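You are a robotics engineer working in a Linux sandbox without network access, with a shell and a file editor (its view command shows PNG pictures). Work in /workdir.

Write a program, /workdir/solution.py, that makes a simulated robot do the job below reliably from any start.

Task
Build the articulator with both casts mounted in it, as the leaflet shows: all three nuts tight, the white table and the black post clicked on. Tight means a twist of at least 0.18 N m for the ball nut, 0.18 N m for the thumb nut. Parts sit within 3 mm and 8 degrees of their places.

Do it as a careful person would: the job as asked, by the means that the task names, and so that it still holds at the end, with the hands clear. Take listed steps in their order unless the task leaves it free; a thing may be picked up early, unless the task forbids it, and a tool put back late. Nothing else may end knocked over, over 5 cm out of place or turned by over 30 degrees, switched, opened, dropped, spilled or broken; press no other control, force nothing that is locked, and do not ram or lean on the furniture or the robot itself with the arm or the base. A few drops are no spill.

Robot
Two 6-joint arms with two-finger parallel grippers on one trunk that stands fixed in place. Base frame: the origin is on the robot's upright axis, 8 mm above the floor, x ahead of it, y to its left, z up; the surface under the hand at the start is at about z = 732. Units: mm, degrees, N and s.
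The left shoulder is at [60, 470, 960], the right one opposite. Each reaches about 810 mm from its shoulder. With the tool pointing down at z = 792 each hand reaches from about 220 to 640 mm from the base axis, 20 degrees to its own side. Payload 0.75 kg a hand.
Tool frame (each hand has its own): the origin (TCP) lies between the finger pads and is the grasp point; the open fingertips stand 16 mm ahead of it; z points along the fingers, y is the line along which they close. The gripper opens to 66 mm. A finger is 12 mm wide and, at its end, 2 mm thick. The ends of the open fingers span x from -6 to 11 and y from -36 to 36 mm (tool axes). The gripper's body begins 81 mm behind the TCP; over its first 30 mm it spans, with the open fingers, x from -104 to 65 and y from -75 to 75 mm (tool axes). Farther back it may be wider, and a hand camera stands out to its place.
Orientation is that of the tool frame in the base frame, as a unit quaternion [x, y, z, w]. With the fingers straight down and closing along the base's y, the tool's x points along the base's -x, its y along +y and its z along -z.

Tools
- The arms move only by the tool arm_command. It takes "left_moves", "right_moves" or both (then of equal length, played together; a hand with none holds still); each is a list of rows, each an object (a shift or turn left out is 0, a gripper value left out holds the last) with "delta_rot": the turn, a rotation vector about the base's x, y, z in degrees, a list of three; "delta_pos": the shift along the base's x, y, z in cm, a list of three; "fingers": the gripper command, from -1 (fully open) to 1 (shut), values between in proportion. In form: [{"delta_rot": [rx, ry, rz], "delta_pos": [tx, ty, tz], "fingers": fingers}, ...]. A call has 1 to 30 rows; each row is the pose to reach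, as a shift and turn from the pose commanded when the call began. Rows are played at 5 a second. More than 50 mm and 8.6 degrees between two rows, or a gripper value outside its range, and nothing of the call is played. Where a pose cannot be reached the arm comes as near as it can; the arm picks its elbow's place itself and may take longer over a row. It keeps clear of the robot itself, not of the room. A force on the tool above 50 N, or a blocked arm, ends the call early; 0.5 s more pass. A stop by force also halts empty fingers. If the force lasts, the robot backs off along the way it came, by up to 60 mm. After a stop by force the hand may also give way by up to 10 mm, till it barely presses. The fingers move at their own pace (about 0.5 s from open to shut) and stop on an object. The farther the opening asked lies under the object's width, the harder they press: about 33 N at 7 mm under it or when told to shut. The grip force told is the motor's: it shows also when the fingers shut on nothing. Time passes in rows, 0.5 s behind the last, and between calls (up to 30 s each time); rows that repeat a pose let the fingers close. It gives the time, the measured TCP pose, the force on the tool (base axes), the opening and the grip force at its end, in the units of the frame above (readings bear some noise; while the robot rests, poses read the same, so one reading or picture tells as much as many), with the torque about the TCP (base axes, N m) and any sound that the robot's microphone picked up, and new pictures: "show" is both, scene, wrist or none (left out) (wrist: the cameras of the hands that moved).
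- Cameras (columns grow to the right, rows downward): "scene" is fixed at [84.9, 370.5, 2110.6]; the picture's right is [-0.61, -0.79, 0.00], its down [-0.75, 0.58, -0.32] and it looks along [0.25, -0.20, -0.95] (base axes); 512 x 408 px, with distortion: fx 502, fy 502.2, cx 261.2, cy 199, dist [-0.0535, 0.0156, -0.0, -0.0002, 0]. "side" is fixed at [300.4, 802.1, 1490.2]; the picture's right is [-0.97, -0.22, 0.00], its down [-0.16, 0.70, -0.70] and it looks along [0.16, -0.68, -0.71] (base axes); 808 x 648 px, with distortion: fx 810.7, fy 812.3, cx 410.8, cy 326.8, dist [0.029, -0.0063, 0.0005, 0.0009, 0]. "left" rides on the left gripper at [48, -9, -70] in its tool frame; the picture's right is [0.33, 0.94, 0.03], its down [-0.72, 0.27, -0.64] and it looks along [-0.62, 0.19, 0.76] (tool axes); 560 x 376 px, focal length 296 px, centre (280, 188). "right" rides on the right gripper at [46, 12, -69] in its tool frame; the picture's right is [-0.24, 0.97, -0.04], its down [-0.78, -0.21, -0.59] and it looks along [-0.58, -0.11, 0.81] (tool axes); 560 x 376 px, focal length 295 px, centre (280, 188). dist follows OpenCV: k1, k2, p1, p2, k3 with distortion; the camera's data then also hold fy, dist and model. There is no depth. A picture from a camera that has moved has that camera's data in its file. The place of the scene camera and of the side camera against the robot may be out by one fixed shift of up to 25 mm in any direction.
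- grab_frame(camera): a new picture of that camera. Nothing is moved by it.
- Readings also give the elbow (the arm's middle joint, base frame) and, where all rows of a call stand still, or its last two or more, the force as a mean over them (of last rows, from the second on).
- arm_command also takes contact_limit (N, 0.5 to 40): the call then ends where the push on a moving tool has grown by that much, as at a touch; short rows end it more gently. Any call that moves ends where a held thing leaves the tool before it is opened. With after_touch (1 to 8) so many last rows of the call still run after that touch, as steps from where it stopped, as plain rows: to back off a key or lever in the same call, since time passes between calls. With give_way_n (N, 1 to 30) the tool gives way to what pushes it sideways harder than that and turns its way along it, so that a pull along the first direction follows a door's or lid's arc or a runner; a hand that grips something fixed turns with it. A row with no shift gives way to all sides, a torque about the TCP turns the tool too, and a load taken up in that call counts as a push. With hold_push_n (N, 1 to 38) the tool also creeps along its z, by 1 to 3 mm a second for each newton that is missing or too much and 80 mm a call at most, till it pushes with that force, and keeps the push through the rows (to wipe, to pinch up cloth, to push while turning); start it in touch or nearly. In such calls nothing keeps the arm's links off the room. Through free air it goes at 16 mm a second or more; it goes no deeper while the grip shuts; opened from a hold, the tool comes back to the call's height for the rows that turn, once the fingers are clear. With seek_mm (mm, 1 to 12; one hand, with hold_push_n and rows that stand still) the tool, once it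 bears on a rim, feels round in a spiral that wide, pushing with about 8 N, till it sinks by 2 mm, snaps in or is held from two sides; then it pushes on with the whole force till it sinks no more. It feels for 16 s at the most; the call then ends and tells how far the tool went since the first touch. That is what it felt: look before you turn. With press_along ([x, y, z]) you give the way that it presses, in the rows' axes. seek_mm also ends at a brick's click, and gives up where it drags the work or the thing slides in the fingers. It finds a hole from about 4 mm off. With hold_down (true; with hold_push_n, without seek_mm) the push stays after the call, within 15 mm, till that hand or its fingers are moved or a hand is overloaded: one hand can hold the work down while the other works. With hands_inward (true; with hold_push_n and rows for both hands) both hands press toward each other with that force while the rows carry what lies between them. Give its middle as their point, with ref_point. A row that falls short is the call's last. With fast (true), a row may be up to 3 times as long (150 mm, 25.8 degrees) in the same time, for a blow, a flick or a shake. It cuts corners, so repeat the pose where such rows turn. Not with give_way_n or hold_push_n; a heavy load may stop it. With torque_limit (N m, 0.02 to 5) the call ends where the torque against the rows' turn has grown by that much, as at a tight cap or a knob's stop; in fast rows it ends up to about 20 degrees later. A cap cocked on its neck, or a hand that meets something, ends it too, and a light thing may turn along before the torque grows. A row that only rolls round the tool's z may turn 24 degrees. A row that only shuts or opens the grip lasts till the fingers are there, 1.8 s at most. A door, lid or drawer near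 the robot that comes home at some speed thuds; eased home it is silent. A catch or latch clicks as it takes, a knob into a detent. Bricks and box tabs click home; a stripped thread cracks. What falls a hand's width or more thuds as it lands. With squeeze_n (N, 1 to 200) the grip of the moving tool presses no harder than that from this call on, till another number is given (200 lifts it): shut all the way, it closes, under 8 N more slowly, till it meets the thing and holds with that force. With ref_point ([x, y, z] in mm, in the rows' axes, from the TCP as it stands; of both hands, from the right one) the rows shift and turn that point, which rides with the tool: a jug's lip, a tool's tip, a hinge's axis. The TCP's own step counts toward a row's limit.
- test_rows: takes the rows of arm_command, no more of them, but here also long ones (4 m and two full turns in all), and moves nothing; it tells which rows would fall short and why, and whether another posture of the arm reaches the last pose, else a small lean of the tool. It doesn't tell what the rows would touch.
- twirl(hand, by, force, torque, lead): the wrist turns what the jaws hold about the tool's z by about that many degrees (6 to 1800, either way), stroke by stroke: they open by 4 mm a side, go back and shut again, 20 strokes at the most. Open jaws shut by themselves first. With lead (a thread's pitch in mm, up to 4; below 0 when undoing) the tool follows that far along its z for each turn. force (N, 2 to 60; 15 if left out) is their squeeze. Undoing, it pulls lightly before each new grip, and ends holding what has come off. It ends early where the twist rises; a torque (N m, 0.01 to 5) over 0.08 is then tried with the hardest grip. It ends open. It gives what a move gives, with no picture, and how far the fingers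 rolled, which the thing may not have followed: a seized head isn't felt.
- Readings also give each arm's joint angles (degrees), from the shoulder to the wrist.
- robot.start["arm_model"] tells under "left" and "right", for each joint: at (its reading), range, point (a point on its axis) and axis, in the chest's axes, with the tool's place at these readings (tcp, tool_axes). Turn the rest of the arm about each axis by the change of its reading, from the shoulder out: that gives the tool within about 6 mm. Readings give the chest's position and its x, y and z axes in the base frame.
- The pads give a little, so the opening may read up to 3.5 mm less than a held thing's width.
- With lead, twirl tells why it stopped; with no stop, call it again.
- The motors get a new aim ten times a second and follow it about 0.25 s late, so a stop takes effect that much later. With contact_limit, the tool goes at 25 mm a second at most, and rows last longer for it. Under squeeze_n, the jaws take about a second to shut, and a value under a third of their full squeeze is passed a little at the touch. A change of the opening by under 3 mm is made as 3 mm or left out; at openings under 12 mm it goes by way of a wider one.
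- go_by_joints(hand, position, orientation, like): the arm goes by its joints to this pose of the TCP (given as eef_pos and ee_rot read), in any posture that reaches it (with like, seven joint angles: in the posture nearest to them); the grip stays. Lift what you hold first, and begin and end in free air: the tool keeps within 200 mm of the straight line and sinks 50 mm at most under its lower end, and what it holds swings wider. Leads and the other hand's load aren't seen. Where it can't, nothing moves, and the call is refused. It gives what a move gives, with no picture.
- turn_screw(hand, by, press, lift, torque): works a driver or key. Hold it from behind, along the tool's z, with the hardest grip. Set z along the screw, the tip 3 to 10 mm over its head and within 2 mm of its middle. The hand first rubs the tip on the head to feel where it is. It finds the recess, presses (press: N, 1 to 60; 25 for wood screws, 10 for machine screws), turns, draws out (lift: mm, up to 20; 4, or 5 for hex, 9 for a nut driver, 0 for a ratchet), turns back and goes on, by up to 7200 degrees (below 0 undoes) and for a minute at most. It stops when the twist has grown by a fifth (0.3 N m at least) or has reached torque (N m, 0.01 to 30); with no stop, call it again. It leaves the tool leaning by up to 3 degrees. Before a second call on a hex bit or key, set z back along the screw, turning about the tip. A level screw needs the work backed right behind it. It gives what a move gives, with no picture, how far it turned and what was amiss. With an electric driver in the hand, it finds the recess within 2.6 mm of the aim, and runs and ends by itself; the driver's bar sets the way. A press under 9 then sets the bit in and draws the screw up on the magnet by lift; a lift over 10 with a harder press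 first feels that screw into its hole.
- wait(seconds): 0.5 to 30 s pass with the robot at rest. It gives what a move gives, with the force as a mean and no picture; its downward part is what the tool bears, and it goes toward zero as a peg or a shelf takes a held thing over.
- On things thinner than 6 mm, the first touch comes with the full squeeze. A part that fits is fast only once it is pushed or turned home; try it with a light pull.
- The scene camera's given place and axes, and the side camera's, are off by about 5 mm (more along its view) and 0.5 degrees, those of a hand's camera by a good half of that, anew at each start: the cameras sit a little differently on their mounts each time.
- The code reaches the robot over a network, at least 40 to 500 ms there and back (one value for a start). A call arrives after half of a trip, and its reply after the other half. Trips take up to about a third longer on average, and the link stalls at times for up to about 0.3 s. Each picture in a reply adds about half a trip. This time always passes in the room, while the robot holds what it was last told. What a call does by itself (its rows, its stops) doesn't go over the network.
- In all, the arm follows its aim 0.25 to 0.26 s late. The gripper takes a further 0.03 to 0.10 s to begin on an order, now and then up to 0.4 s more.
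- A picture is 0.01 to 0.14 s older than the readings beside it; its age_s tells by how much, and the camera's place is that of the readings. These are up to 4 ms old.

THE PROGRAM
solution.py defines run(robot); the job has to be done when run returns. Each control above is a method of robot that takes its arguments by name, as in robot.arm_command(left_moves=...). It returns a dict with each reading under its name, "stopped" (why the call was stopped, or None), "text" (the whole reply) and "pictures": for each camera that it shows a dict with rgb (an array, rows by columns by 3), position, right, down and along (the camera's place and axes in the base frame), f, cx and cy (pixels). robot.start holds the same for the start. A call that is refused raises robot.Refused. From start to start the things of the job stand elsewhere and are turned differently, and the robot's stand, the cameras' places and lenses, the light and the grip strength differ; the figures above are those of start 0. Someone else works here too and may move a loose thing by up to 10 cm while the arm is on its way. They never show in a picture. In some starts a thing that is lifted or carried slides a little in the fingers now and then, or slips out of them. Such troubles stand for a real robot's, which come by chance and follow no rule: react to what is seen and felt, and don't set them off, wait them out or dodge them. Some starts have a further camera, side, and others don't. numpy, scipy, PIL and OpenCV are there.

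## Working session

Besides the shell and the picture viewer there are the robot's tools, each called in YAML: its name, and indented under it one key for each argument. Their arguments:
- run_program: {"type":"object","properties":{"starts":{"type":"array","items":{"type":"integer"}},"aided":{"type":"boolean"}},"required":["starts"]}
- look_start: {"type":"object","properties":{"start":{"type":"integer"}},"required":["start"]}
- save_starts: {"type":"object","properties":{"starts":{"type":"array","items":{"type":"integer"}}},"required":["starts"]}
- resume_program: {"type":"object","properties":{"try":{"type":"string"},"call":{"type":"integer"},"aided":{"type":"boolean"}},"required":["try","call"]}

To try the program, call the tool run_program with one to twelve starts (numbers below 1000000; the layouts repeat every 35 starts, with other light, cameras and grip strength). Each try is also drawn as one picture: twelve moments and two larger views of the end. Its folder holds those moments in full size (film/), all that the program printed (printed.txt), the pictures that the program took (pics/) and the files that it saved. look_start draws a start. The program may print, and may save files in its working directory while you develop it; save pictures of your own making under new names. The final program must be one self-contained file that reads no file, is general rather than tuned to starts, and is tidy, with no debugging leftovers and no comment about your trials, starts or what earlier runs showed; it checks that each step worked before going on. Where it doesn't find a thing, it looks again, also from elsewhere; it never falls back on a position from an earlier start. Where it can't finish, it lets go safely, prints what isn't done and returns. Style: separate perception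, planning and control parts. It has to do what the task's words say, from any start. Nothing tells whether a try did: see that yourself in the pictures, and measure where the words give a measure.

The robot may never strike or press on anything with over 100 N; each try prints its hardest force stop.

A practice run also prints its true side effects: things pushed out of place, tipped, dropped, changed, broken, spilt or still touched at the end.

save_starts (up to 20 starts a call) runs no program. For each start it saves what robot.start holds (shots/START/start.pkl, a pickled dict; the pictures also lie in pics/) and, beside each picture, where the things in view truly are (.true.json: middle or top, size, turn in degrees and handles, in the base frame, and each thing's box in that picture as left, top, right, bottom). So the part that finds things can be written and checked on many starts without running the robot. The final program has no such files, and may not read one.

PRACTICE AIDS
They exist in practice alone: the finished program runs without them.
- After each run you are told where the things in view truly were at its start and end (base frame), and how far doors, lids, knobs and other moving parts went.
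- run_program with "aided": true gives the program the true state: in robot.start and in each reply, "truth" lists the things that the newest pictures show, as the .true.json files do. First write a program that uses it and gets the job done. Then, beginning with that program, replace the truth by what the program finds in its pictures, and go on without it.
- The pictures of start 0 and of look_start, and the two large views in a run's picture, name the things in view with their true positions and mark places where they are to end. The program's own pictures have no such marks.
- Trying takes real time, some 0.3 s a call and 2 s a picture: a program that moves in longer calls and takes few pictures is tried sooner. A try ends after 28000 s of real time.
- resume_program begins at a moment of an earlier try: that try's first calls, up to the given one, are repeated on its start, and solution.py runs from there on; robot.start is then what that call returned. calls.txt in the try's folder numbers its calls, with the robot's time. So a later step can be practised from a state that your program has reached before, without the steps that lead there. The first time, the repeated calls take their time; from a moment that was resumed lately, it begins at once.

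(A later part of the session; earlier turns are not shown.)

```bash
cd /workdir && cat build.sh && cat dev/mock.py && cat dev/stub.py && ls && wc -l src/*.py
```

```text
#!/bin/bash
cd /workdir && cat src/[0-9]*.py > dev/sol.py && python -c "import ast;ast.parse(open('dev/sol.py').read())"
# kinematic stand-in for crash checks
import sys,os
from tf import *
import hx
from common import start
class Mock:
    class Refused(Exception): pass
    def __init__(s,i):
        s.start=start(i); s.q={h:joint_reading(s.start,h) for h in SHOULDER}; s.C={h:shift(z=9)@forward(h,s.q[h]) for h in SHOULDER}; s.w={h:66. for h in SHOULDER}; s.n=s.rows=s.k=0; s.warn=set()
    def reply(s,hs=()):
        o=dict(s.start); o['text']=''; o['stopped']=None; o['pictures']={h:dict(s.start['pictures'][h],rgb=s.start['pictures'][h]['rgb']*0) for h in hs}; s.n+=1
        for h in SHOULDER:
            a=hx.S.job.worker.arms[h]; aim=inverse(h,s.C[h]); q=s.q[h]
            for _ in range(4): q=np.clip(s.q[h],aim-a.lead(q,np.ones(6)),aim-a.lead(q,-np.ones(6)))
            s.q[h]=q; T=forward(h,q)
            o[h+'_eef_pos']=T[:3,3]; o[h+'_ee_rot']=Rotation.from_matrix(T[:3,:3]).as_quat(); o[h+'_gripper_width']=s.w[h]; o[h+'_torque']=[0,0,.4]
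            o[h+'_joint angles']=np.insert(q*((-1,1,1,-1,1,-1) if h=='left' else 1),2,0)
        return o
    def arm_command(s,show='none',**kw):
        hs=[h for h in SHOULDER if h+'_moves' in kw]
        for h in SHOULDER: s.C[h]=forward(h,hx.S.job.worker.arms[h].aim)
        for h in hs:
            M=[dict()]+kw[h+'_moves']; k=3 if kw.get('fast') else 1; assert len(M)<=31; C=s.C[h]
            for a,r in zip(M,M[1:]):
                Rr=[Rotation.from_rotvec(r.get('delta_rot',[0,0,0]),degrees=True) for r in (a,r)]
                assert np.degrees((Rr[0].inv()*Rr[1]).magnitude())<8.6*k and np.linalg.norm(np.subtract(a.get('delta_pos',0),r.get('delta_pos',0)))<5*k
                s.C[h]=pose(Rr[1].as_matrix()@C[:3,:3],C[:3,3]+10*np.array(r['delta_pos'])); q=inverse(h,s.C[h])
                if (q[1]>71.5 or q[2]<17 or q[4]>127 or abs(q[5])>176 or abs(q[3])>130 or q[4]<12) and s.n//8 not in s.warn: s.warn.add(s.n//8); print('LIMIT',s.n,h,q.round())
            if 'fingers' in r: s.w[h]=max(33*(1-r['fingers']),getattr(s,'held',0))
        o=s.reply(hs if show!='none' else ())
        if 'torque_limit' in kw:
            s.k+=1
            if s.k%3==0: o['stopped']='torque'
        return o
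if __name__=='__main__':
    os.makedirs('/tmp/mock',exist_ok=True); os.chdir('/tmp/mock'); os.system('rm -f /tmp/mock/*'); i=int(sys.argv[1]); m=Mock(i); W,B=fake(i)
    sol.World=lambda st:W
    def survey(s): sol.World=World; s.tour(); s.planner=Planner(W,B)
    Worker.take_stock=lambda s:0; Worker.survey=survey; World.see=lambda *a,**k:0.2; hx.overlay=lambda *a:0
    co=Worker.close_on
    def close(s,a,p,g): m.held=g.width-1; co(s,a,p,g); m.held=0
    Worker.close_on=close
    def check(j,a,p,st): p.local=j.worker.planner.seat(st,np.eye(4)); ck(j,a,p,st)
    ck=Job.check; Job.check=check
    Worker.push_home=lambda s,a,p,f:setattr(a,"clicked",True)
    hx.main(m); print('ok',m.n,m.rows); os.system('grep -A14 CRASH log.txt')
import sys; sys.path.insert(0,'/workdir/dev')
import hx
def run(robot):
    hx.Job.ATTEMPTS=4
    hx.main(robot)
build.sh
dev
lg
pics
runs
shots
solution.py
src
start0
view
    20 src/0_head.py
   256 src/1_geometry.py
   186 src/2_shapes.py
   198 src/3_fit.py
   128 src/4_belief.py
   249 src/5_world.py
   337 src/6_find.py
   540 src/7_plan.py
   246 src/8_control.py
   606 src/9_skills.py
  2766 total
```

```bash
cd /workdir && sed -i 's/Worker.push_home=lambda s,a,p,f:setattr(a,"clicked",True)/Arm.push_home=lambda a,p,f:setattr(a,"clicked",True)/' dev/mock.py && ./build.sh && cd dev && OPENBLAS_NUM_THREADS=1 timeout 550 python mock.py 4 2>&1 | tail -20
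```

```text
The articulator is built.
ok 354 0
```

```bash
cd /workdir && cat src/0_head.py src/8_control.py
```

```text
"""Builds the dental articulator with a two-armed robot.

Geometry    rigid motions, the arms' kinematics and the shapes of the parts and the gripper
Perception  finds the parts in the hand cameras' pictures and calibrates the arms on them
Planning    picks the place to build at, and a hand and a grasp for each part
Control     moves the soft arms precisely, and grips, sets down, presses and tightens
Job         the leaflet's steps, each one checked before the next begins

Lengths are in mm, forces in N; joint angles, yaws and leans are in degrees, twists in radians.
"""
from dataclasses import dataclass
from functools import cache
from itertools import product

import cv2
import numpy as np
from scipy.linalg import block_diag
from scipy.spatial import ConvexHull
from scipy.spatial.transform import Rotation


# ======================================================================================
# Control
# ======================================================================================

class Trouble(Exception):
    """A step did not come off as it should."""


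STROKE = 165.0  # the tool rolls from minus this to this while it turns a nut
THREAD_PITCH = 1.0


class Arm:
    """Drives one arm. Its joints are soft and stick, so each aim leads its joint by a learnt angle."""

    LINK_WEIGHTS = (7.8, 7.4, 8.3)  # N: upper arm, forearm, hand
    SAG = np.array([0.0, 0.145, 0.105, 0.65, 0.35, 0.0])  # degrees for each N m of the arm's own weight
    SOFTNESS = np.array([0.29, 0.29, 0.19, 1.3, 0.62, 1.44])  # degrees for each N m of a load
    STICTION = np.array([0.15, 0.6, 0.18, 0.14, 0.18, 0.19])  # degrees
    LIFT = np.array([0.0, -0.2, 0.0, 0.0, 0.0, 0.0])  # degrees: the shoulder rubs harder on its way up
    NEGLIGIBLE = np.array([0.012, 0.03, 0.02, 0.04, 0.04, 0.12])  # degrees
    ASTRAY = spread(12.0, 2.5)  # a tool that ends farther off than this is blocked, or a row fell short

    def __init__(self, robot, hand):
        self.robot, self.hand, self.side, self.partner = robot, hand, hand.side, None
        self.joints = joint_reading(robot.start, self.side)
        self.ways = np.zeros(6)
        self.burden, self.pace, self.clicked = 0.0, 1.0, False
        self.learnt = {way: np.zeros(6) for way in (-1, 1)}
        self.aim = self.joints + self.lead(self.joints, self.ways)
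        self.take_reply(robot.start)

    @property
    def tool(self):
        self.hand.take_posture(self.joints, self.ways, self.opening)
        return self.hand.tool.place()

    @property
    def twist(self):
        """The torque against tightening, in N m."""
        return self.reply[f"{self.side}_torque"][2]

    def take_reply(self, reply):
        joints = joint_reading(reply, self.side)
        self.ways = np.where(np.abs(joints - self.joints) > 0.2, np.sign(joints - self.joints), self.ways)
        self.reply, self.joints, self.opening = reply, joints, reply[f"{self.side}_gripper_width"]
        self.hand.take_posture(self.joints, self.ways, self.opening)

    def weight_torques(self, joints):
        tool, points, axes = chain(self.side, joints)
        centres = (points[1] + points[2]) / 2, (points[2] + points[3]) / 2, carry(tool, np.array([-5.0, 0, -105.0]))
        torques = np.zeros(6)
        for weight, centre, count in zip(self.LINK_WEIGHTS, centres, (2, 3, 6)):
            torques[:count] -= weight * np.cross(axes, centre - points)[:count, 2] / 1000
        return torques

    def learnt_lead(self, ways):
        return ((1 + ways) * self.learnt[1] + (1 - ways) * self.learnt[-1]) / 2

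    def lead(self, joints, ways):
        """How far the aim has to lie from the joints to turn them these ways, or to leave them at rest."""
        weight = self.weight_torques(joints)
        return (ways * (self.STICTION + 0.06 * np.abs(weight)) - self.SAG * weight + self.LIFT + self.learnt_lead(ways)
                - self.burden * self.give(joints, FINGERTIP))

    def give(self, joints, point):
        """How far the joints yield to each newton that bears down on a point which rides with the tool."""
        tool, points, axes = chain(self.side, joints)
        return -self.SOFTNESS * np.cross(axes, carry(tool, point) - points)[:, 2] / 1000

    def thrust(self, joints, force, point):
        """The lead with which the joints push such a point straight down."""
        return self.lead(joints, np.array([0, 1, 1, 0, 0, 0]) * min(1.0, force / 5)) + force * self.give(joints, point)

    def slack_aim(self):
        """The aim with which the arm stays where it is and presses on nothing. A stop leaves it so."""
        return self.joints - self.SAG * self.weight_torques(self.joints)

    def rows_between(self, first, last, speed):
        step = to_twist(invert(forward(self.side, first)) @ forward(self.side, last))
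        turn = max(np.degrees(np.linalg.norm(step[3:])), abs(last[5] - first[5]))
        count = int(max(np.linalg.norm(step[:3]) / 49, turn / 8.5) / speed) + 1
        if count == 1:
            return [last]
        aims = np.linspace(first, last, count + 1 + count // 8)
        return [row for pair in zip(aims, aims[1:]) for row in self.rows_between(*pair, speed)]

    def play(self, aims, opening=None, **options):
        """Sends the aims, with as many rows between them as the robot's limits ask for."""
        speed = 2.5 if options.get("fast") else self.pace
        rows = [row for pair in zip([self.aim, *aims], aims) for row in self.rows_between(*pair, speed)]
        grip = {} if opening is None else {"fingers": float(np.clip(1 - 2 * opening / FULL_OPENING, -1, 1))}
        show = options.pop("show", "none")
        while rows:
            batch, rows = rows[:30], rows[30:]
            origin = forward(self.side, self.aim)
            moves = [dict(delta_pos=((tool[:3, 3] - origin[:3, 3]) / 10).tolist(),
                          delta_rot=np.degrees(to_twist(pose(tool[:3, :3] @ origin[:3, :3].T))[3:]).tolist(), **grip)
                     for tool in (forward(self.side, aim) for aim in batch)]
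            try:
                reply = self.robot.arm_command(**{f"{self.side}_moves": moves}, **options,
                                               show="none" if rows else show)
            except self.robot.Refused as refusal:
                raise Trouble(f"a move was refused: {refusal}") from refusal
            self.clicked |= any(sound in reply["text"].partition("heard")[2] for sound in ("snap", "click"))
            for arm in (self, self.partner):
                arm.take_reply(reply)
                if reply["stopped"]:
                    arm.aim = arm.slack_aim()
            if reply["stopped"]:
                return False
            self.aim = batch[-1]
        return True

    def follow(self, path, free=True, rest=2, push=0.0, **options):
        """Takes the joints along a path. In free air, it learns the lead from where they end."""
        start, aims = self.joints, []
        for before, joints in zip([start, *path], path):
            ways = np.sign(joints - before) * (np.abs(joints - before) > self.NEGLIGIBLE)
            aims.append(joints + self.lead(joints, ways) + push * self.give(joints, FINGERTIP))
        if not self.play(aims + aims[-1:] * rest, **options):
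            raise Trouble(f"the {self.side} arm was stopped: {self.reply['stopped']}")
        if not free or not rest:
            return
        lag = path[-1] - self.joints
        if self.error(lag + self.learnt_lead(ways)) < 1:
            for way in self.learnt:
                self.learnt[way] += np.where(ways == way, 0.25, 0.08 * np.abs(ways)) * lag
            return
        self.start_afresh()
        self.follow(path[-1:], False, rest, **options)
        if self.error(path[-1] - self.joints) > 1.4:
            self.start_afresh()
            raise Trouble(f"something is in the way of the {self.side} hand")

    def error(self, lag):
        """How far off a lag of the joints puts the tool, as a share of what can be expected at the most."""
        off = invert(forward(self.side, self.joints)) @ forward(self.side, self.joints + lag)
        return np.linalg.norm(to_twist(off) / self.ASTRAY)

    def start_afresh(self):
        """Forgets the learnt leads, and twitches till friction stops the call: that puts the aim where the arm is."""
        self.learnt = {way: np.zeros(6) for way in (-1, 1)}
        self.play([self.aim + (0, -0.3, -0.6, 0, 0.6, 0), self.aim] * 3, contact_limit=0.5)

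    def joints_for(self, tool):
        joints = self.hand.joints_near(tool)
        if np.linalg.norm(self.hand.tool_at(joints)[:3, 3] - tool[:3, 3]) > 40:
            raise Trouble(f"the {self.side} arm cannot reach that far")
        return joints

    def line(self, goal, step):
        start = self.tool
        twist = to_twist(invert(start) @ goal)
        count = int(max(np.linalg.norm(twist[:3]) / step, np.degrees(np.linalg.norm(twist[3:])) / 7.5)) + 1
        return [self.joints_for(start @ from_twist(twist * k / count)) for k in range(1, count + 1)]

    def move(self, goal, step=20.0, **options):
        """Takes the tool along a straight line."""
        self.follow(self.line(goal, step), **options)

    def miss(self, goal, point):
        """How far a point that rides with the tool is from where it should be."""
        return carry(self.tool, point) - carry(goal, point)

    def settle(self, goal, point, tolerance, tries=6):
        """Brings a point that rides with the tool right over its place."""
        for _ in range(tries):
            miss = self.miss(goal, point)
            if np.linalg.norm(miss[:2]) < tolerance and abs(miss[2]) < 0.5 + 2 * tolerance:
                break
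            self.move(goal)

    def shot(self):
        """A picture from where the arm rests."""
        if self.side not in (self.reply.get("pictures") or {}):
            self.play([self.aim], show="wrist")
        return Shot(self.side, View(self.reply["pictures"][self.side]), self.joints, self.ways, self.opening)

    def grip(self, opening, **options):
        return self.play([self.aim] * 2, opening, **options)

    def relax(self):
        """Stops pressing, but does not turn back."""
        self.burden, self.pace, self.clicked = 0.0, 1.0, False
        self.play([np.append((self.joints + self.lead(self.joints, np.zeros(6)))[:5], self.aim[5])] * 2)

    def lift(self, height, pace):
        """Lifts a load that is to be carried at a share of the full pace, and learns its weight from the arm's sag."""
        goal, self.pace = shift(z=height) @ self.tool, pace
        self.move(goal, 8, free=False, show="wrist")
        loaded = forward(self.side, self.joints + self.give(self.joints, FINGERTIP))
        each = loaded[2, 3] - forward(self.side, self.joints)[2, 3]
        self.burden = np.clip((self.miss(goal, FINGERTIP)[2] + 1.0) / each, 0, 2 / pace)

    def wiggle(self, goal, point):
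        """Rubs a point that rides with the tool round in a small spiral over its goal, so that a hole finds its peg."""
        tool = shift(z=self.miss(goal, point)[2]) @ goal
        about = pose(None, carry(tool, point))
        rubs = [pose(rot_z(1.5 * np.sin(phase / 35)), rot_z(phase) @ (0.6 + phase / 450, 0, 0))
                for phase in range(0, 1080, 40)]
        self.follow([self.joints_for(about @ rub @ invert(about) @ tool) for rub in rubs], free=False, rest=0, push=3.5)

    def press(self, force, point=FINGERTIP):
        return self.play([self.joints + self.thrust(self.joints, force, point)] * 3)

    def push_home(self, point, forces):
        """Pushes harder and harder till a click is heard."""
        height = self.tool[2, 3]
        for force in forces:
            if self.clicked or self.tool[2, 3] < height - 7 or not self.press(force, point):
                break

    def withdraw(self):
        self.relax()
        self.move(shift(z=6) @ self.tool, 3, rest=0)
        self.move(self.tool @ shift(z=-55), 12, show="wrist")

    def tug(self):
        """Pulls lightly upward. Tells whether what the hand holds is fast."""
        height = self.tool[2, 3]
        self.move(shift(z=8) @ self.tool, 4, free=False)
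        return self.tool[2, 3] < height + 5.5

    def descend(self, depth):
        """Lowers the tool by a depth at most, till it or its load rests on something."""
        start = self.tool
        for goal in (shift(z=-drop) @ start for drop in np.arange(8, depth, 8)):
            self.move(goal, 4, free=False)
            if self.miss(goal, FINGERTIP)[2] > 5:
                break

    def spin(self, start, angles, force, point, **options):
        """Turns the tool from a posture about the line through the wrist and a point, and pushes that point down."""
        tool, points, _ = chain(self.side, start)
        wrist, axis = pose(None, points[3]), unit(carry(tool, point) - points[3])
        path = [inverse(self.side, wrist @ from_twist([0, 0, 0, *np.radians(angle) * axis]) @ invert(wrist) @ tool)
                for angle in angles]
        return self.play([joints + self.thrust(joints, force, point) for joints in path], **options)

    def upright_at(self, point, roll):
        """The tool pose that has the nut pad at a point, with the last joint at an angle."""
        yaw = heading(point - SHOULDER[self.side]) - roll - self.hand.arm.misreading[5]
        rotation = pointing_down(yaw, np.degrees(NUT_PAD[0] / (WRIST_TO_TOOL + NUT_PAD[2])))
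        return pose(rotation, point - rotation @ NUT_PAD)
```

```bash
cd /workdir && sed -n 1,330p src/9_skills.py
```

```text
class Worker:
    """Looks, grips, sets down, presses and screws with the two arms."""

    # x, y, z, yaw and lean of the left tool for a look over its half of the bench
    SURVEY = ((240, 40, 1010, -30, -15), (360, 160, 1060, 90, -30), (440, 120, 1060, 60, -30),
              (480, 280, 1060, 90, -30), (480, 320, 1010, 30, -30), (520, 280, 1010, -90, -15),
              (520, 320, 1010, -60, -15), (520, 360, 1060, -90, -30), (240, 400, 1010, -90, -30),
              (320, 400, 1060, 0, -30))
    PARKING = (300, 480, 1010, 0, 0)
    NEAR, FAR = (190, 230, 280), (290, 350, 420)  # distances to look from
    CLICK_FORCES = (12, 22, 30, 36)
    PECKS = ((0, 0), (0, 0), (2, 0), (-2, 0), (0, 1.5), (0, -1.5))  # where a part is tried, along the tool's x and y
    BRACE_FORCE = 20
    TIGHT = 0.31  # N m as the wrist reads it, with its friction of up to 0.07

    def __init__(self, robot):
        self.world = World(robot.start)
        self.belief, self.frame = self.world.belief, self.world.part(FRAME)
        self.finder, self.planner, self.snagged = Finder(self.world), None, None
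        self.arms = {side: Arm(robot, hand) for side, hand in self.world.hands.items()}
        for side, arm in self.arms.items():
            arm.partner = self.arms[OTHER[side]]

    # ---- Moving about ----

    @staticmethod
    def posture(arm, x, y, z, yaw, lean):
        mirror = np.sign(SHOULDER[arm.side][1])
        return pose(pointing_down(mirror * yaw, lean), (x, mirror * y, z))

    def park(self, arm, solids=()):
        goal = self.posture(arm, *self.PARKING)
        if np.linalg.norm(arm.miss(goal, FINGERTIP)) > 50:
            path = self.planner.flight(arm.side, arm.tool, goal, solids) if self.planner else [arm.joints_for(goal)]
            arm.follow(path)

    def fly(self, arm, goal, opening=None, solids=()):
        """Takes a hand through the air. The other one makes room, unless it is among the solids to avoid."""
        if not solids:
            self.park(arm.partner)
        arm.follow(self.planner.flight(arm.side, arm.tool, goal, solids), rest=3, opening=opening, show="wrist")

    # ---- Looking ----

    def tour(self, aside=0):
        """Shots of the whole bench."""
        shots = []
        for side, order in (("left", 1), ("right", -1)):
            arm = self.arms[side]
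            if self.world.load(side):
                continue
            self.park(arm.partner)
            if self.planner:
                self.park(arm)
            for x, y, z, yaw, lean in self.SURVEY[::order]:
                goal = self.posture(arm, x - abs(aside), y, z, yaw + aside, lean)
                arm.follow([arm.joints_for(goal)], rest=3, show="wrist")
                shots.append(arm.shot())
        return shots

    def survey(self):
        """Calibrates the hands, finds the parts and maps the bench. A part or two may be left for a closer search."""
        shots = [arm.shot() for arm in self.arms.values()]
        for aside in (0, 20, -20):
            shots += self.tour(aside)
            if not aside:
                for shot in shots:
                    self.world.see_fingers(shot)
                self.finder.learn_bench_colour(shots)
            self.finder.find_kit(shots)
            missing = [part.kind for part in self.world.kit if not part.known]
            if len(missing) < 3 and not {FRAME, STAND} & set(missing):
                self.finder.bench = BenchMap(self.finder, shots)
                self.planner = Planner(self.world, self.finder.bench)
                return
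        raise Trouble("not found: " + ", ".join(kind.name for kind in missing))

    def glances(self, spot, distances):
        """Shots of a spot (bench axes) from three sides."""
        shots = []
        for side, tool in self.planner.viewpoints(spot + self.world.bench_height * UP, distances):
            self.fly(self.arms[side], tool, FULL_OPENING)
            shots.append(self.arms[side].shot())
        return shots

    def inspect(self, part, spot):
        """Looks closely for a part at a spot. Returns the evidence that it is there."""
        shots = self.glances(spot, self.NEAR)
        part.lose()
        return self.finder.find_tumbled(part, shots, spot) if shots else 0.0

    def hunt(self, part, shots, area):
        """Follows up what the shots show of a lost part in an area. Tells whether it is found."""
        if part is self.frame:
            return self.finder.find_frame(shots, area) > 0
        best = 0.0, None
        for spot in self.finder.suspects(part.kind, shots, area):
            best = max(best, (self.inspect(part, spot), part.local), key=lambda find: find[0])
            if best[0] > 0.45:
                return True
        if best[0]:
            self.belief.restart(part, self.world.bench, best[1], spread(1.0, 1.5))
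        return best[0] > 0

    def search(self, part):
        """Finds a part anew: first around where it was last, then all over the bench."""
        part.lose()
        spot = part.place()[:3, 3] * (1, 1, 0)
        shots = self.glances(spot, self.FAR) if spot[0] > WORK_AREA[0, 0] else []
        if shots and self.hunt(part, shots, np.clip(spot[:2] + [[-170], [170]], *WORK_AREA)):
            return
        if not self.hunt(part, shots + self.tour(self.world.random.uniform(-15, 15)), WORK_AREA):
            raise Trouble(f"the {part.kind.name} is nowhere to be seen")

    def take_stock(self):
        """Looks closely at which way round the post lies."""
        post = self.world.part(POST)
        if post.known:
            self.inspect(post, carry(post.local, post.shape.centre))

    def find_lost_parts(self):
        for part in self.world.kit:
            if not part.known:
                self.search(part)

    def look(self, arm, part):
        if part is self.world.load(arm.side):
            deviations, about = self.world.leeway(part)
            self.belief.loosen(part, 0.08 * deviations, about)
        return self.world.watch(arm.shot(), part)

    def look_at_work(self, arm):
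        """Follows the frame, the parts on it and the part in the hand. Tells whether the work is still there."""
        if self.world.load(arm.side):
            self.look(arm, self.world.load(arm.side))
        return self.look(arm, self.frame) >= 0

    def follow_work(self, arm):
        if not self.look_at_work(arm):
            raise Trouble("the frame is out of sight")

    # ---- Taking and putting ----

    def pick(self, arm, part, grasp):
        """Takes a part and lifts it clear."""
        def goal(back=0.0):
            return part.place() @ grasp.tool @ shift(z=-back)

        def approach():
            self.fly(arm, goal(55), grasp.opening)
            if self.look(arm, part) < 0 and not found_anew:
                return False
            arm.move(goal(18), 12, show="wrist")
            return self.look(arm, part) >= 0 or found_anew

        planned, found_anew = goal(), False
        while not approach():
            self.search(part)
            if not close(planned, goal(), 8, 12):
                raise Trouble(f"the {part.kind.name} has been moved")
            found_anew = True
        arm.settle(goal(18), FINGERTIP, (grasp.opening - grasp.width) / 6, 3)
        arm.move(goal(), 5)
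        arm.settle(goal(), FINGERTIP, 0.8, 3)
        self.close_on(arm, part, grasp)
        if part is self.frame:
            arm.move(shift(z=3) @ self.planner.drag(arm.side, part.place()) @ arm.tool, 5, free=False)
        arm.lift(max(HOLDS[part.kind].lift, self.planner.way_out(part) + 8), HOLDS[part.kind].pace)
        self.look(arm, part)

    def close_on(self, arm, part, grasp):
        if not arm.grip(0, squeeze_n=HOLDS[part.kind].squeeze) or not -6 < arm.opening - grasp.width < 5:
            raise Trouble(f"the fingers did not close on the {part.kind.name}")
        self.belief.hand_over(part, arm.hand.tool)
        pads = grasp.tool @ pose(None, FINGERTIP)
        self.belief.loosen(part, spread((0.6, 1.5, 0.3), (0.7, 0.7, 2.0)), pads)
        self.belief.assume(arm.hand.tool, part, invert(grasp.tool), spread((9, 0.4, 9), 30), pads)

    def lower(self, arm, place, entry, look, allowance=np.inf):
        """Lowers the part in a hand to a place, which is asked for anew after each look. Tells if it got down."""
        part = self.world.load(arm.side)

        def goal(height):
            return shift(z=height) @ place() @ invert(part.local)

        def sink(height):
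            arm.move(goal(height - 2.5), 3 if height > entry - 25 else 7, free=False)
            if height:
                self.look(arm, part)
            miss = arm.miss(goal(height), part.local[:3, 3])
            return arm.clicked or miss[2] < allowance and np.linalg.norm(miss[:2]) < allowance + 3

        arm.move(goal(entry + 7), 10, show="wrist")
        look(arm)
        arm.settle(goal(entry + 3), part.local[:3, 3], 0.5)
        for height in sorted({max(entry - 9, 0), 0}, reverse=True):
            down = sink(height)
            if not down and part.kind is not PIN:
                arm.wiggle(goal(height), part.local[:3, 3])
                down = sink(height)
            if not down:
                arm.move(shift(z=goal(entry + 4)[2, 3] - arm.tool[2, 3]) @ arm.tool, 6, free=False)
                return False
        return True

    def let_go(self, arm, parent):
        """Opens the hand and draws it back."""
        part = self.world.load(arm.side)
        arm.relax()
        self.belief.hand_over(part, parent)
        arm.grip(min(arm.opening + 12, FULL_OPENING), squeeze_n=200)
        slowly = arm.line(arm.tool @ shift(z=-24), 6)
        arm.follow(slowly + [arm.joints_for(arm.tool @ shift(z=-back)) for back in (38, 55)], show="wrist")

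    def put_down(self, arm, place=None):
        """Stands or lays the part in a hand on the bench, at the given place if it can go there as it is held."""
        part = self.world.load(arm.side)
        for _ in range(3):
            if place is None or not self.planner.fits(arm.side, place):
                place = self.planner.put_away(arm.side)
            if place is None:
                raise Trouble(f"there is no room to put the {part.kind.name} down")
            self.fly(arm, shift(z=35) @ place @ invert(part.local))
            self.look(arm, part)
            if self.planner.fits(arm.side, place):
                break
        self.lower(arm, lambda: place, 3, lambda _: self.look(arm, part))
        self.let_go(arm, self.world.bench)
        deviations, about = self.world.leeway(part)
        self.belief.restart(part, self.world.bench, invert(self.world.bench.place()) @ place, 0.3 * deviations, about)
        if self.look(arm, part) <= 0 or not upright(place):
            self.search(part)

    def hover(self, arm, goal):
        """Takes a hand to a pose high over the work, and makes sure that the work is still below."""
        for _ in range(3):
            self.fly(arm, goal())
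            if self.look_at_work(arm):
                return
            before = self.frame.place()
            self.search(self.frame)
            if not close(before, self.frame.place(), 15, 10):
                raise Trouble("the frame has been moved")
        raise Trouble("the frame does not show clearly")

    def insert(self, arm, seat, step):
        """Puts the part in a hand on its seat, and pushes it home if it has to click."""
        part = self.world.load(arm.side)
        self.hover(arm, lambda: shift(z=step.entry + 35) @ seat() @ invert(part.local))
        if not self.planner.fits(arm.side, seat()):
            raise Trouble(f"the {part.kind.name} cannot be put in as it is held")
        try:
            self.peck(arm, seat, step)
            if step.fastening:
                arm.push_home(part.local[:3, 3], self.CLICK_FORCES[:-1])
        except Trouble:
            if not arm.clicked:
                raise
        part.clicked_on = arm.clicked and step.fastening == "click"
        self.leave_on(arm, seat())

    def peck(self, arm, seat, step):
        """Lowers the part in a hand till it goes in, a little aside each further time."""
        for attempt, aside in enumerate(self.PECKS):
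            aside = shift(*arm.tool[:2, :2] @ aside)
            allowance = min(2.2 + 0.5 * attempt, 3.7) + 2 * bool(step.fastening)
            if self.lower(arm, lambda: aside @ seat(), step.entry, self.follow_work, allowance):
                return
        raise Trouble(f"the {step.kind.name} does not go in")

    def leave_on(self, arm, seat):
        part = self.world.load(arm.side)
        self.let_go(arm, self.frame)
        self.belief.restart(part, self.frame, invert(self.frame.place()) @ seat, spread(0.5, (0.5, 0.5, 1.2)))

    # ---- Pressing and screwing ----

    def poke(self, part):
        """Pushes a part that stands on its stud home with the fingertips. Returns the arm that did."""
        top = carry(self.world.sized(part.place()), part.shape.height * UP)
        _, side, tool = self.planner.poke(SHOULDER, top, Obstacles(self.planner.bench, self.planner.layout(part)), 4.0)
        if not side:
            raise Trouble(f"no hand can push the {part.kind.name} home")
        arm = self.arms[side]
        try:
            self.touch(arm, invert(self.frame.place()) @ tool)
            arm.push_home(FINGERTIP, self.CLICK_FORCES)
        finally:
            part.clicked_on = arm.clicked
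        arm.withdraw()
        return arm

    def touch(self, arm, tool, solids=()):
        """Sets the shut fingertips on the work. The tool's pose is given in the frame's axes."""
        self.fly(arm, self.frame.place() @ tool @ shift(z=-60), 0, solids)
        self.follow_work(arm)
        arm.move(shift(z=5) @ self.frame.place() @ tool, 12, show="wrist")
        self.look_at_work(arm)
        arm.settle(shift(z=4) @ self.frame.place() @ tool, FINGERTIP, 0.8, 3)
        arm.move(shift(z=-3) @ self.frame.place() @ tool, 3, free=False)

    def screw(self, arm, nut, seat, step):
        """Runs a nut down its thread and tightens it. For a ball nut the other hand holds the frame down."""
        helper = arm.partner if step.kind is BALL_NUT else None
        self.hover(arm, lambda: arm.upright_at(seat()[:3, 3] + (step.entry + 32) * UP, -STROKE))
        sweep = self.planner.sweep(arm.side, seat())
        try:
            if helper:
                tool = self.planner.brace(arm.side, self.frame.place(), seat(), self.planner.layout(nut))[2]
                if tool is None:
                    raise Trouble("no hand can hold the frame")
                self.touch(helper, invert(self.frame.place()) @ tool, sweep)
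                helper.press(self.BRACE_FORCE)
            if self.world.load(arm.side):
                self.start_nut(arm, helper, nut, lambda: shift(z=step.entry - 1) @ seat())
            self.run_down(arm, helper, nut, seat, step)
        finally:
            if helper:
                helper.withdraw()
                self.park(helper, sweep)

    def start_nut(self, arm, helper, nut, landing):
        """Sets the nut in a hand on its thread and gives it a turn. If it has not caught, it is turned back first."""
        def make_sure(_):
            self.follow_work(arm)
            if angle_between(nut.local[:3, 2], -UP) > 4:
                raise Trouble(f"the {nut.kind.name} sits askew in the fingers")
```

```bash
cd /workdir && sed -n 331,620p src/9_skills.py
```

```text
        make_sure(arm)
        turn = pose(rot_z(heading((invert(landing()) @ nut.place())[:3, 0])))
        for attempt, aside in enumerate(self.PECKS):
            aside = shift(*0.6 * arm.tool[:2, :2] @ aside)
            if self.lower(arm, lambda: aside @ landing() @ turn, 1, make_sure, 1.3 + 0.5 * attempt):
                arm.spin(arm.joints, np.arange(8, STROKE - arm.joints[5], 8), 4, nut.local[:3, 3], torque_limit=0.15)
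                height = nut.place()[2, 3] - landing()[2, 3]
                if height < 0 or (arm.tug() if helper else height < 1):
                    return
                arm.spin(arm.joints, -np.arange(8, STROKE + 7 + arm.joints[5], 8), -2, nut.local[:3, 3])
                arm.move(shift(z=6) @ arm.tool, 3, free=False)
        raise Trouble(f"the {nut.kind.name} does not catch its thread")

    def run_down(self, arm, helper, nut, seat, step):
        """Turns a nut that is on its thread stroke by stroke till it is tight, and lets go of it."""
        height, twists = nut.place()[2, 3] - seat()[2, 3], []
        try:
            for _ in range(int(step.entry) + 7):
                height = self.regrip(arm, nut, seat, height)
                roll, push = arm.joints[5], 0 if helper else 4 if height > 2 else 8
                free = arm.spin(arm.joints, np.arange(8, STROKE - roll, 8), push, NUT_PAD, torque_limit=0.05)
                if not free or arm.twist > 0.18:
                    twists.append(self.tighten(arm, helper))
                height = max(0.0, height - THREAD_PITCH * (arm.joints[5] - roll) / 360)
                if twists and twists[-1] > self.TIGHT or sum(twist > self.TIGHT - 0.09 for twist in twists) > 2:
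                    return
            raise Trouble(f"the {nut.kind.name} does not get tight")
        finally:
            if self.world.load(arm.side):
                self.leave_on(arm, shift(z=height) @ seat())

    def regrip(self, arm, nut, seat, height):
        """Lets go of a nut, rolls back and takes it again. Returns its height over its seat."""
        hold = HOLDS[nut.kind]
        width = self.world.scale * hold.lines[0][0]
        local = invert(self.frame.place()) @ shift(z=height) @ seat()
        self.belief.restart(nut, self.frame, local, spread((0.5, 0.5, 0.6), 0.3))
        arm.relax()
        arm.grip(width + 11)
        arm.move(shift(z=8) @ arm.tool, 4, rest=0)
        arm.follow([arm.joints_for(arm.upright_at(nut.place()[:3, 3] + (hold.tips + 10) * UP, -STROKE))],
                   rest=3, fast=True, show="wrist")
        self.look_at_work(arm)
        if self.look(arm, nut) < -0.02:
            nut.lose()
            raise Trouble(f"the {nut.kind.name} has come off")
        goal = arm.upright_at(nut.place()[:3, 3] + max(hold.tips, 3.0 - height) * UP, -STROKE)
        arm.move(goal, 4)
        arm.settle(goal, NUT_PAD, 0.6, 4)
        self.close_on(arm, nut, Grasp(invert(nut.place()) @ goal, width, 0))
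        return nut.place()[2, 3] - seat()[2, 3]

    def tighten(self, arm, helper):
        """Turns on in small steps till the twist is high enough or the fingers slip. Returns the highest twist."""
        if helper:
            helper.press(self.BRACE_FORCE)
        start, opening, twist = arm.joints, arm.opening, 0.0
        for angle in np.arange(5, min(50, JOINT_STOPS[1, 5] - start[5]), 4):
            if twist > self.TIGHT or arm.opening < max(opening - 3, 15):
                break
            arm.spin(start, [angle] * 2, 0 if helper else 15, NUT_PAD)
            twist = max(twist, arm.twist)
        return twist

    # ---- After trouble ----

    def recover(self):
        """Frees the hands and raises them. What one holds is put away, or failing that, let down where it is."""
        for arm in self.arms.values():
            part = self.world.load(arm.side)
            if part and arm.opening > 4 and part is not self.snagged:
                self.snagged = part
                arm.move(shift(z=self.planner.way_out(part)) @ arm.tool, 6, free=False)
                self.put_down(arm)
                continue
            if part:
                part.lose()
                if arm.opening > 4:
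                    arm.descend(self.altitude(arm) + 8)
            if self.altitude(arm) < 160:
                arm.relax()
                arm.grip(min(arm.opening + 12, FULL_OPENING))
                arm.withdraw()
        self.snagged = None

    def altitude(self, arm):
        return carry(arm.tool, FINGERTIP)[2] - self.world.bench_height

    def clear_hands(self):
        self.recover()
        for arm in self.arms.values():
            self.park(arm)


# ======================================================================================
# The job
# ======================================================================================

class Job:
    ATTEMPTS, PATIENCE = 7, 30  # the most setbacks in one step and in all

    def __init__(self, robot):
        self.worker = Worker(robot)
        self.world, self.frame = self.worker.world, self.worker.frame
        self.mounted, self.site, self.attempt, self.setbacks = [], np.eye(4), 0, 0

    @property
    def steps_left(self):
        return STEPS[len(self.mounted):]

    def seat(self, step):
        """Where a step's part has to go, lined up with the part that takes it."""
        seat = self.worker.planner.seat(step, self.frame.place())
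        if step.guide is not FRAME:
            own = next(other for other in STEPS if other.kind is step.guide)
            guide = self.world.sized(self.world.part(step.guide).place())
            seat[:2, 3] = carry(guide, np.subtract(step.seat, own.seat))[:2]
        return seat

    def fetch(self, part, place, sides=SHOULDER, step=None):
        """Takes a part so that it can be put at a place, by way of the bench if need be. Returns that last leg."""
        worker = self.worker
        for _ in range(4):
            leg = worker.planner.next_leg(part, place, sides, step)[0]
            if not leg.side:
                break
            worker.pick(worker.arms[leg.side], part, leg.grasp)
            if leg.place is place:
                return leg
            worker.put_down(worker.arms[leg.side], leg.place @ leg.twin)
        raise Trouble(f"no hand can bring the {part.kind.name} to its place")

    def place_frame(self):
        """Moves the frame, unless the hands can build on it where it stands."""
        for _ in range(3):
            if close(self.site, self.frame.place(), 12, 8):
                return
            site = self.worker.planner.site()
            self.site = self.frame.place() if site is None else site
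            if site is not None:
                self.worker.put_down(self.worker.arms[self.fetch(self.frame, site).side], site)

    def prepare(self):
        """Brings the frame to where the hands can build on it, and clears away the parts that it would hem in."""
        self.worker.find_lost_parts()
        self.place_frame()
        for part, leg in self.worker.planner.clearings():
            self.worker.pick(self.worker.arms[leg.side], part, leg.grasp)
            self.worker.put_down(self.worker.arms[leg.side], leg.place @ leg.twin)

    def started(self, part, step):
        """Whether a part is on its seat already, or on the thread or the stud that leads there."""
        if not step.fastening:
            return self.in_place(part, step)
        x, y, z, _, tilt = self.misfit(part, step)
        return np.hypot(x, y) < 3 and abs(z) < step.entry + 2 and tilt < 20

    def mount(self, part, step):
        """Does one step of the leaflet, or what is left of it after a setback."""
        worker, planner = self.worker, self.worker.planner
        started = self.started(part, step)
        if step.fastening == "screw":
            sides = planner.screwing_sides(step, self.frame.place(), planner.layout(part))
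            if not sides:
                raise Trouble(f"no hand can turn the {part.kind.name} where the frame stands")
            side = min(sides, key=sides.get) if started else self.fetch(part, self.seat(step), sides, step).side
            arm = worker.arms[side]
            worker.screw(arm, part, lambda: self.seat(step), step)
            self.check(arm, part, step)
        elif not started:
            leg = self.fetch(part, self.seat(step), step=step)
            worker.insert(worker.arms[leg.side], lambda: self.seat(step) @ leg.twin, step)
            self.check(worker.arms[leg.side], part, step)
        elif not step.fastening and self.sits_right(part, step) is False:
            raise Trouble(f"the {part.kind.name} does not sit right")
        if step.fastening == "click" and not part.clicked_on:
            self.check(worker.poke(part), part, step)
            if not part.clicked_on:
                raise Trouble(f"the {part.kind.name} has not clicked")

    def misfit(self, part, step):
        """How far a part's middle is from its place along the frame's axes, and by how much it is turned and tilted."""
        miss = invert(self.worker.planner.seat(step, self.frame.place())) @ part.place()
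        centre, yaw = self.world.scale * part.shape.centre, heading(miss[:3, 0])
        return (*(carry(miss, centre) - rot_z(yaw * (part.kind.period < 360)) @ centre),
                wrap(yaw, part.kind.period) if part.kind.period else 0.0, angle_between(miss[:3, 2], UP))

    def in_place(self, part, step):
        x, y, z, yaw, tilt = self.misfit(part, step)
        return np.linalg.norm((x, y, 0 if step.fastening == "click" else z)) < 2.8 and np.hypot(yaw, tilt) < 6.5

    def sits_right(self, part, step, arm=None):
        """Whether a part is seen on its seat, from where an arm is or else from elsewhere. None if it does not show."""
        worker, before, evidence = self.worker, self.world.belief.snapshot(), 0.0
        views = worker.planner.viewpoints(part.place()[:3, 3], worker.NEAR)[:2]
        for side, tool in [(arm.side, None), *views] if arm else views:
            self.world.belief.restore(before)
            if tool is not None:
                worker.fly(worker.arms[side], tool, FULL_OPENING)
            if not worker.look_at_work(worker.arms[side]):
                worker.search(self.frame)
                before = self.world.belief.snapshot()
            evidence = worker.look(worker.arms[side], part)
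            if part.clicked_on or evidence > 0 and self.in_place(part, step):
                return True
        if evidence < -0.02:
            part.lose()
        return None if -0.02 <= evidence <= 0 else False

    def check(self, arm, part, step):
        if not self.sits_right(part, step, arm):
            raise Trouble(f"the {part.kind.name} does not sit right")

    def last_step_undone(self):
        last = STEPS[len(self.mounted) - 1]
        loose = bool(self.mounted) and not last.fastening and last.entry < 25
        return loose and self.sits_right(self.mounted[-1], last) is False

    def advance(self):
        """Does the next step of the leaflet. After a setback, it first makes sure of where things are."""
        if not self.frame.known:
            self.worker.search(self.frame)
        if self.attempt and not self.mounted:
            self.prepare()
        step = self.steps_left[0]
        loose = [part for part in self.world.kit if part.kind is step.kind and part not in self.mounted]
        part = nearest(loose, self.seat(step))
        if not part.known or self.attempt in (2, 4) and part.parent is not self.frame:
            self.worker.search(part)
            if self.started(part, step):
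                self.world.belief.hand_over(part, self.frame)
        if self.attempt and part.parent is not self.frame and self.last_step_undone():
            self.mounted.pop()
        else:
            self.mount(part, step)
            self.mounted.append(part)

    def persist(self, action):
        """Tries an action till it comes off, and brings the hands to order after each failure."""
        failures = []
        for attempt in range(self.ATTEMPTS):
            self.attempt = attempt
            try:
                if self.worker.planner:
                    self.worker.planner.setbacks = failures
                if attempt:
                    self.worker.recover()
                return action()
            except Trouble as trouble:
                print(f"Setback: {trouble}.")
                failures += [arm.tool for arm in self.worker.arms.values()]
                self.setbacks += 1
        raise Trouble("too many setbacks in one step")

    def build(self):
        if not self.worker.planner:
            self.persist(self.worker.survey)
            self.persist(self.worker.take_stock)
            self.persist(self.prepare)
        while self.steps_left:
            if self.setbacks > self.PATIENCE:
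                raise Trouble("too many setbacks")
            self.persist(self.advance)


def run(robot):
    job = Job(robot)
    try:
        job.build()
        print("The articulator is built.")
    except Trouble as trouble:
        print(f"Giving up: {trouble}. Not done: {', '.join(step.kind.name for step in job.steps_left)}.")
    try:
        job.persist(job.worker.clear_hands)
    except Trouble:
        print("Not done: the hands are not clear.")
```

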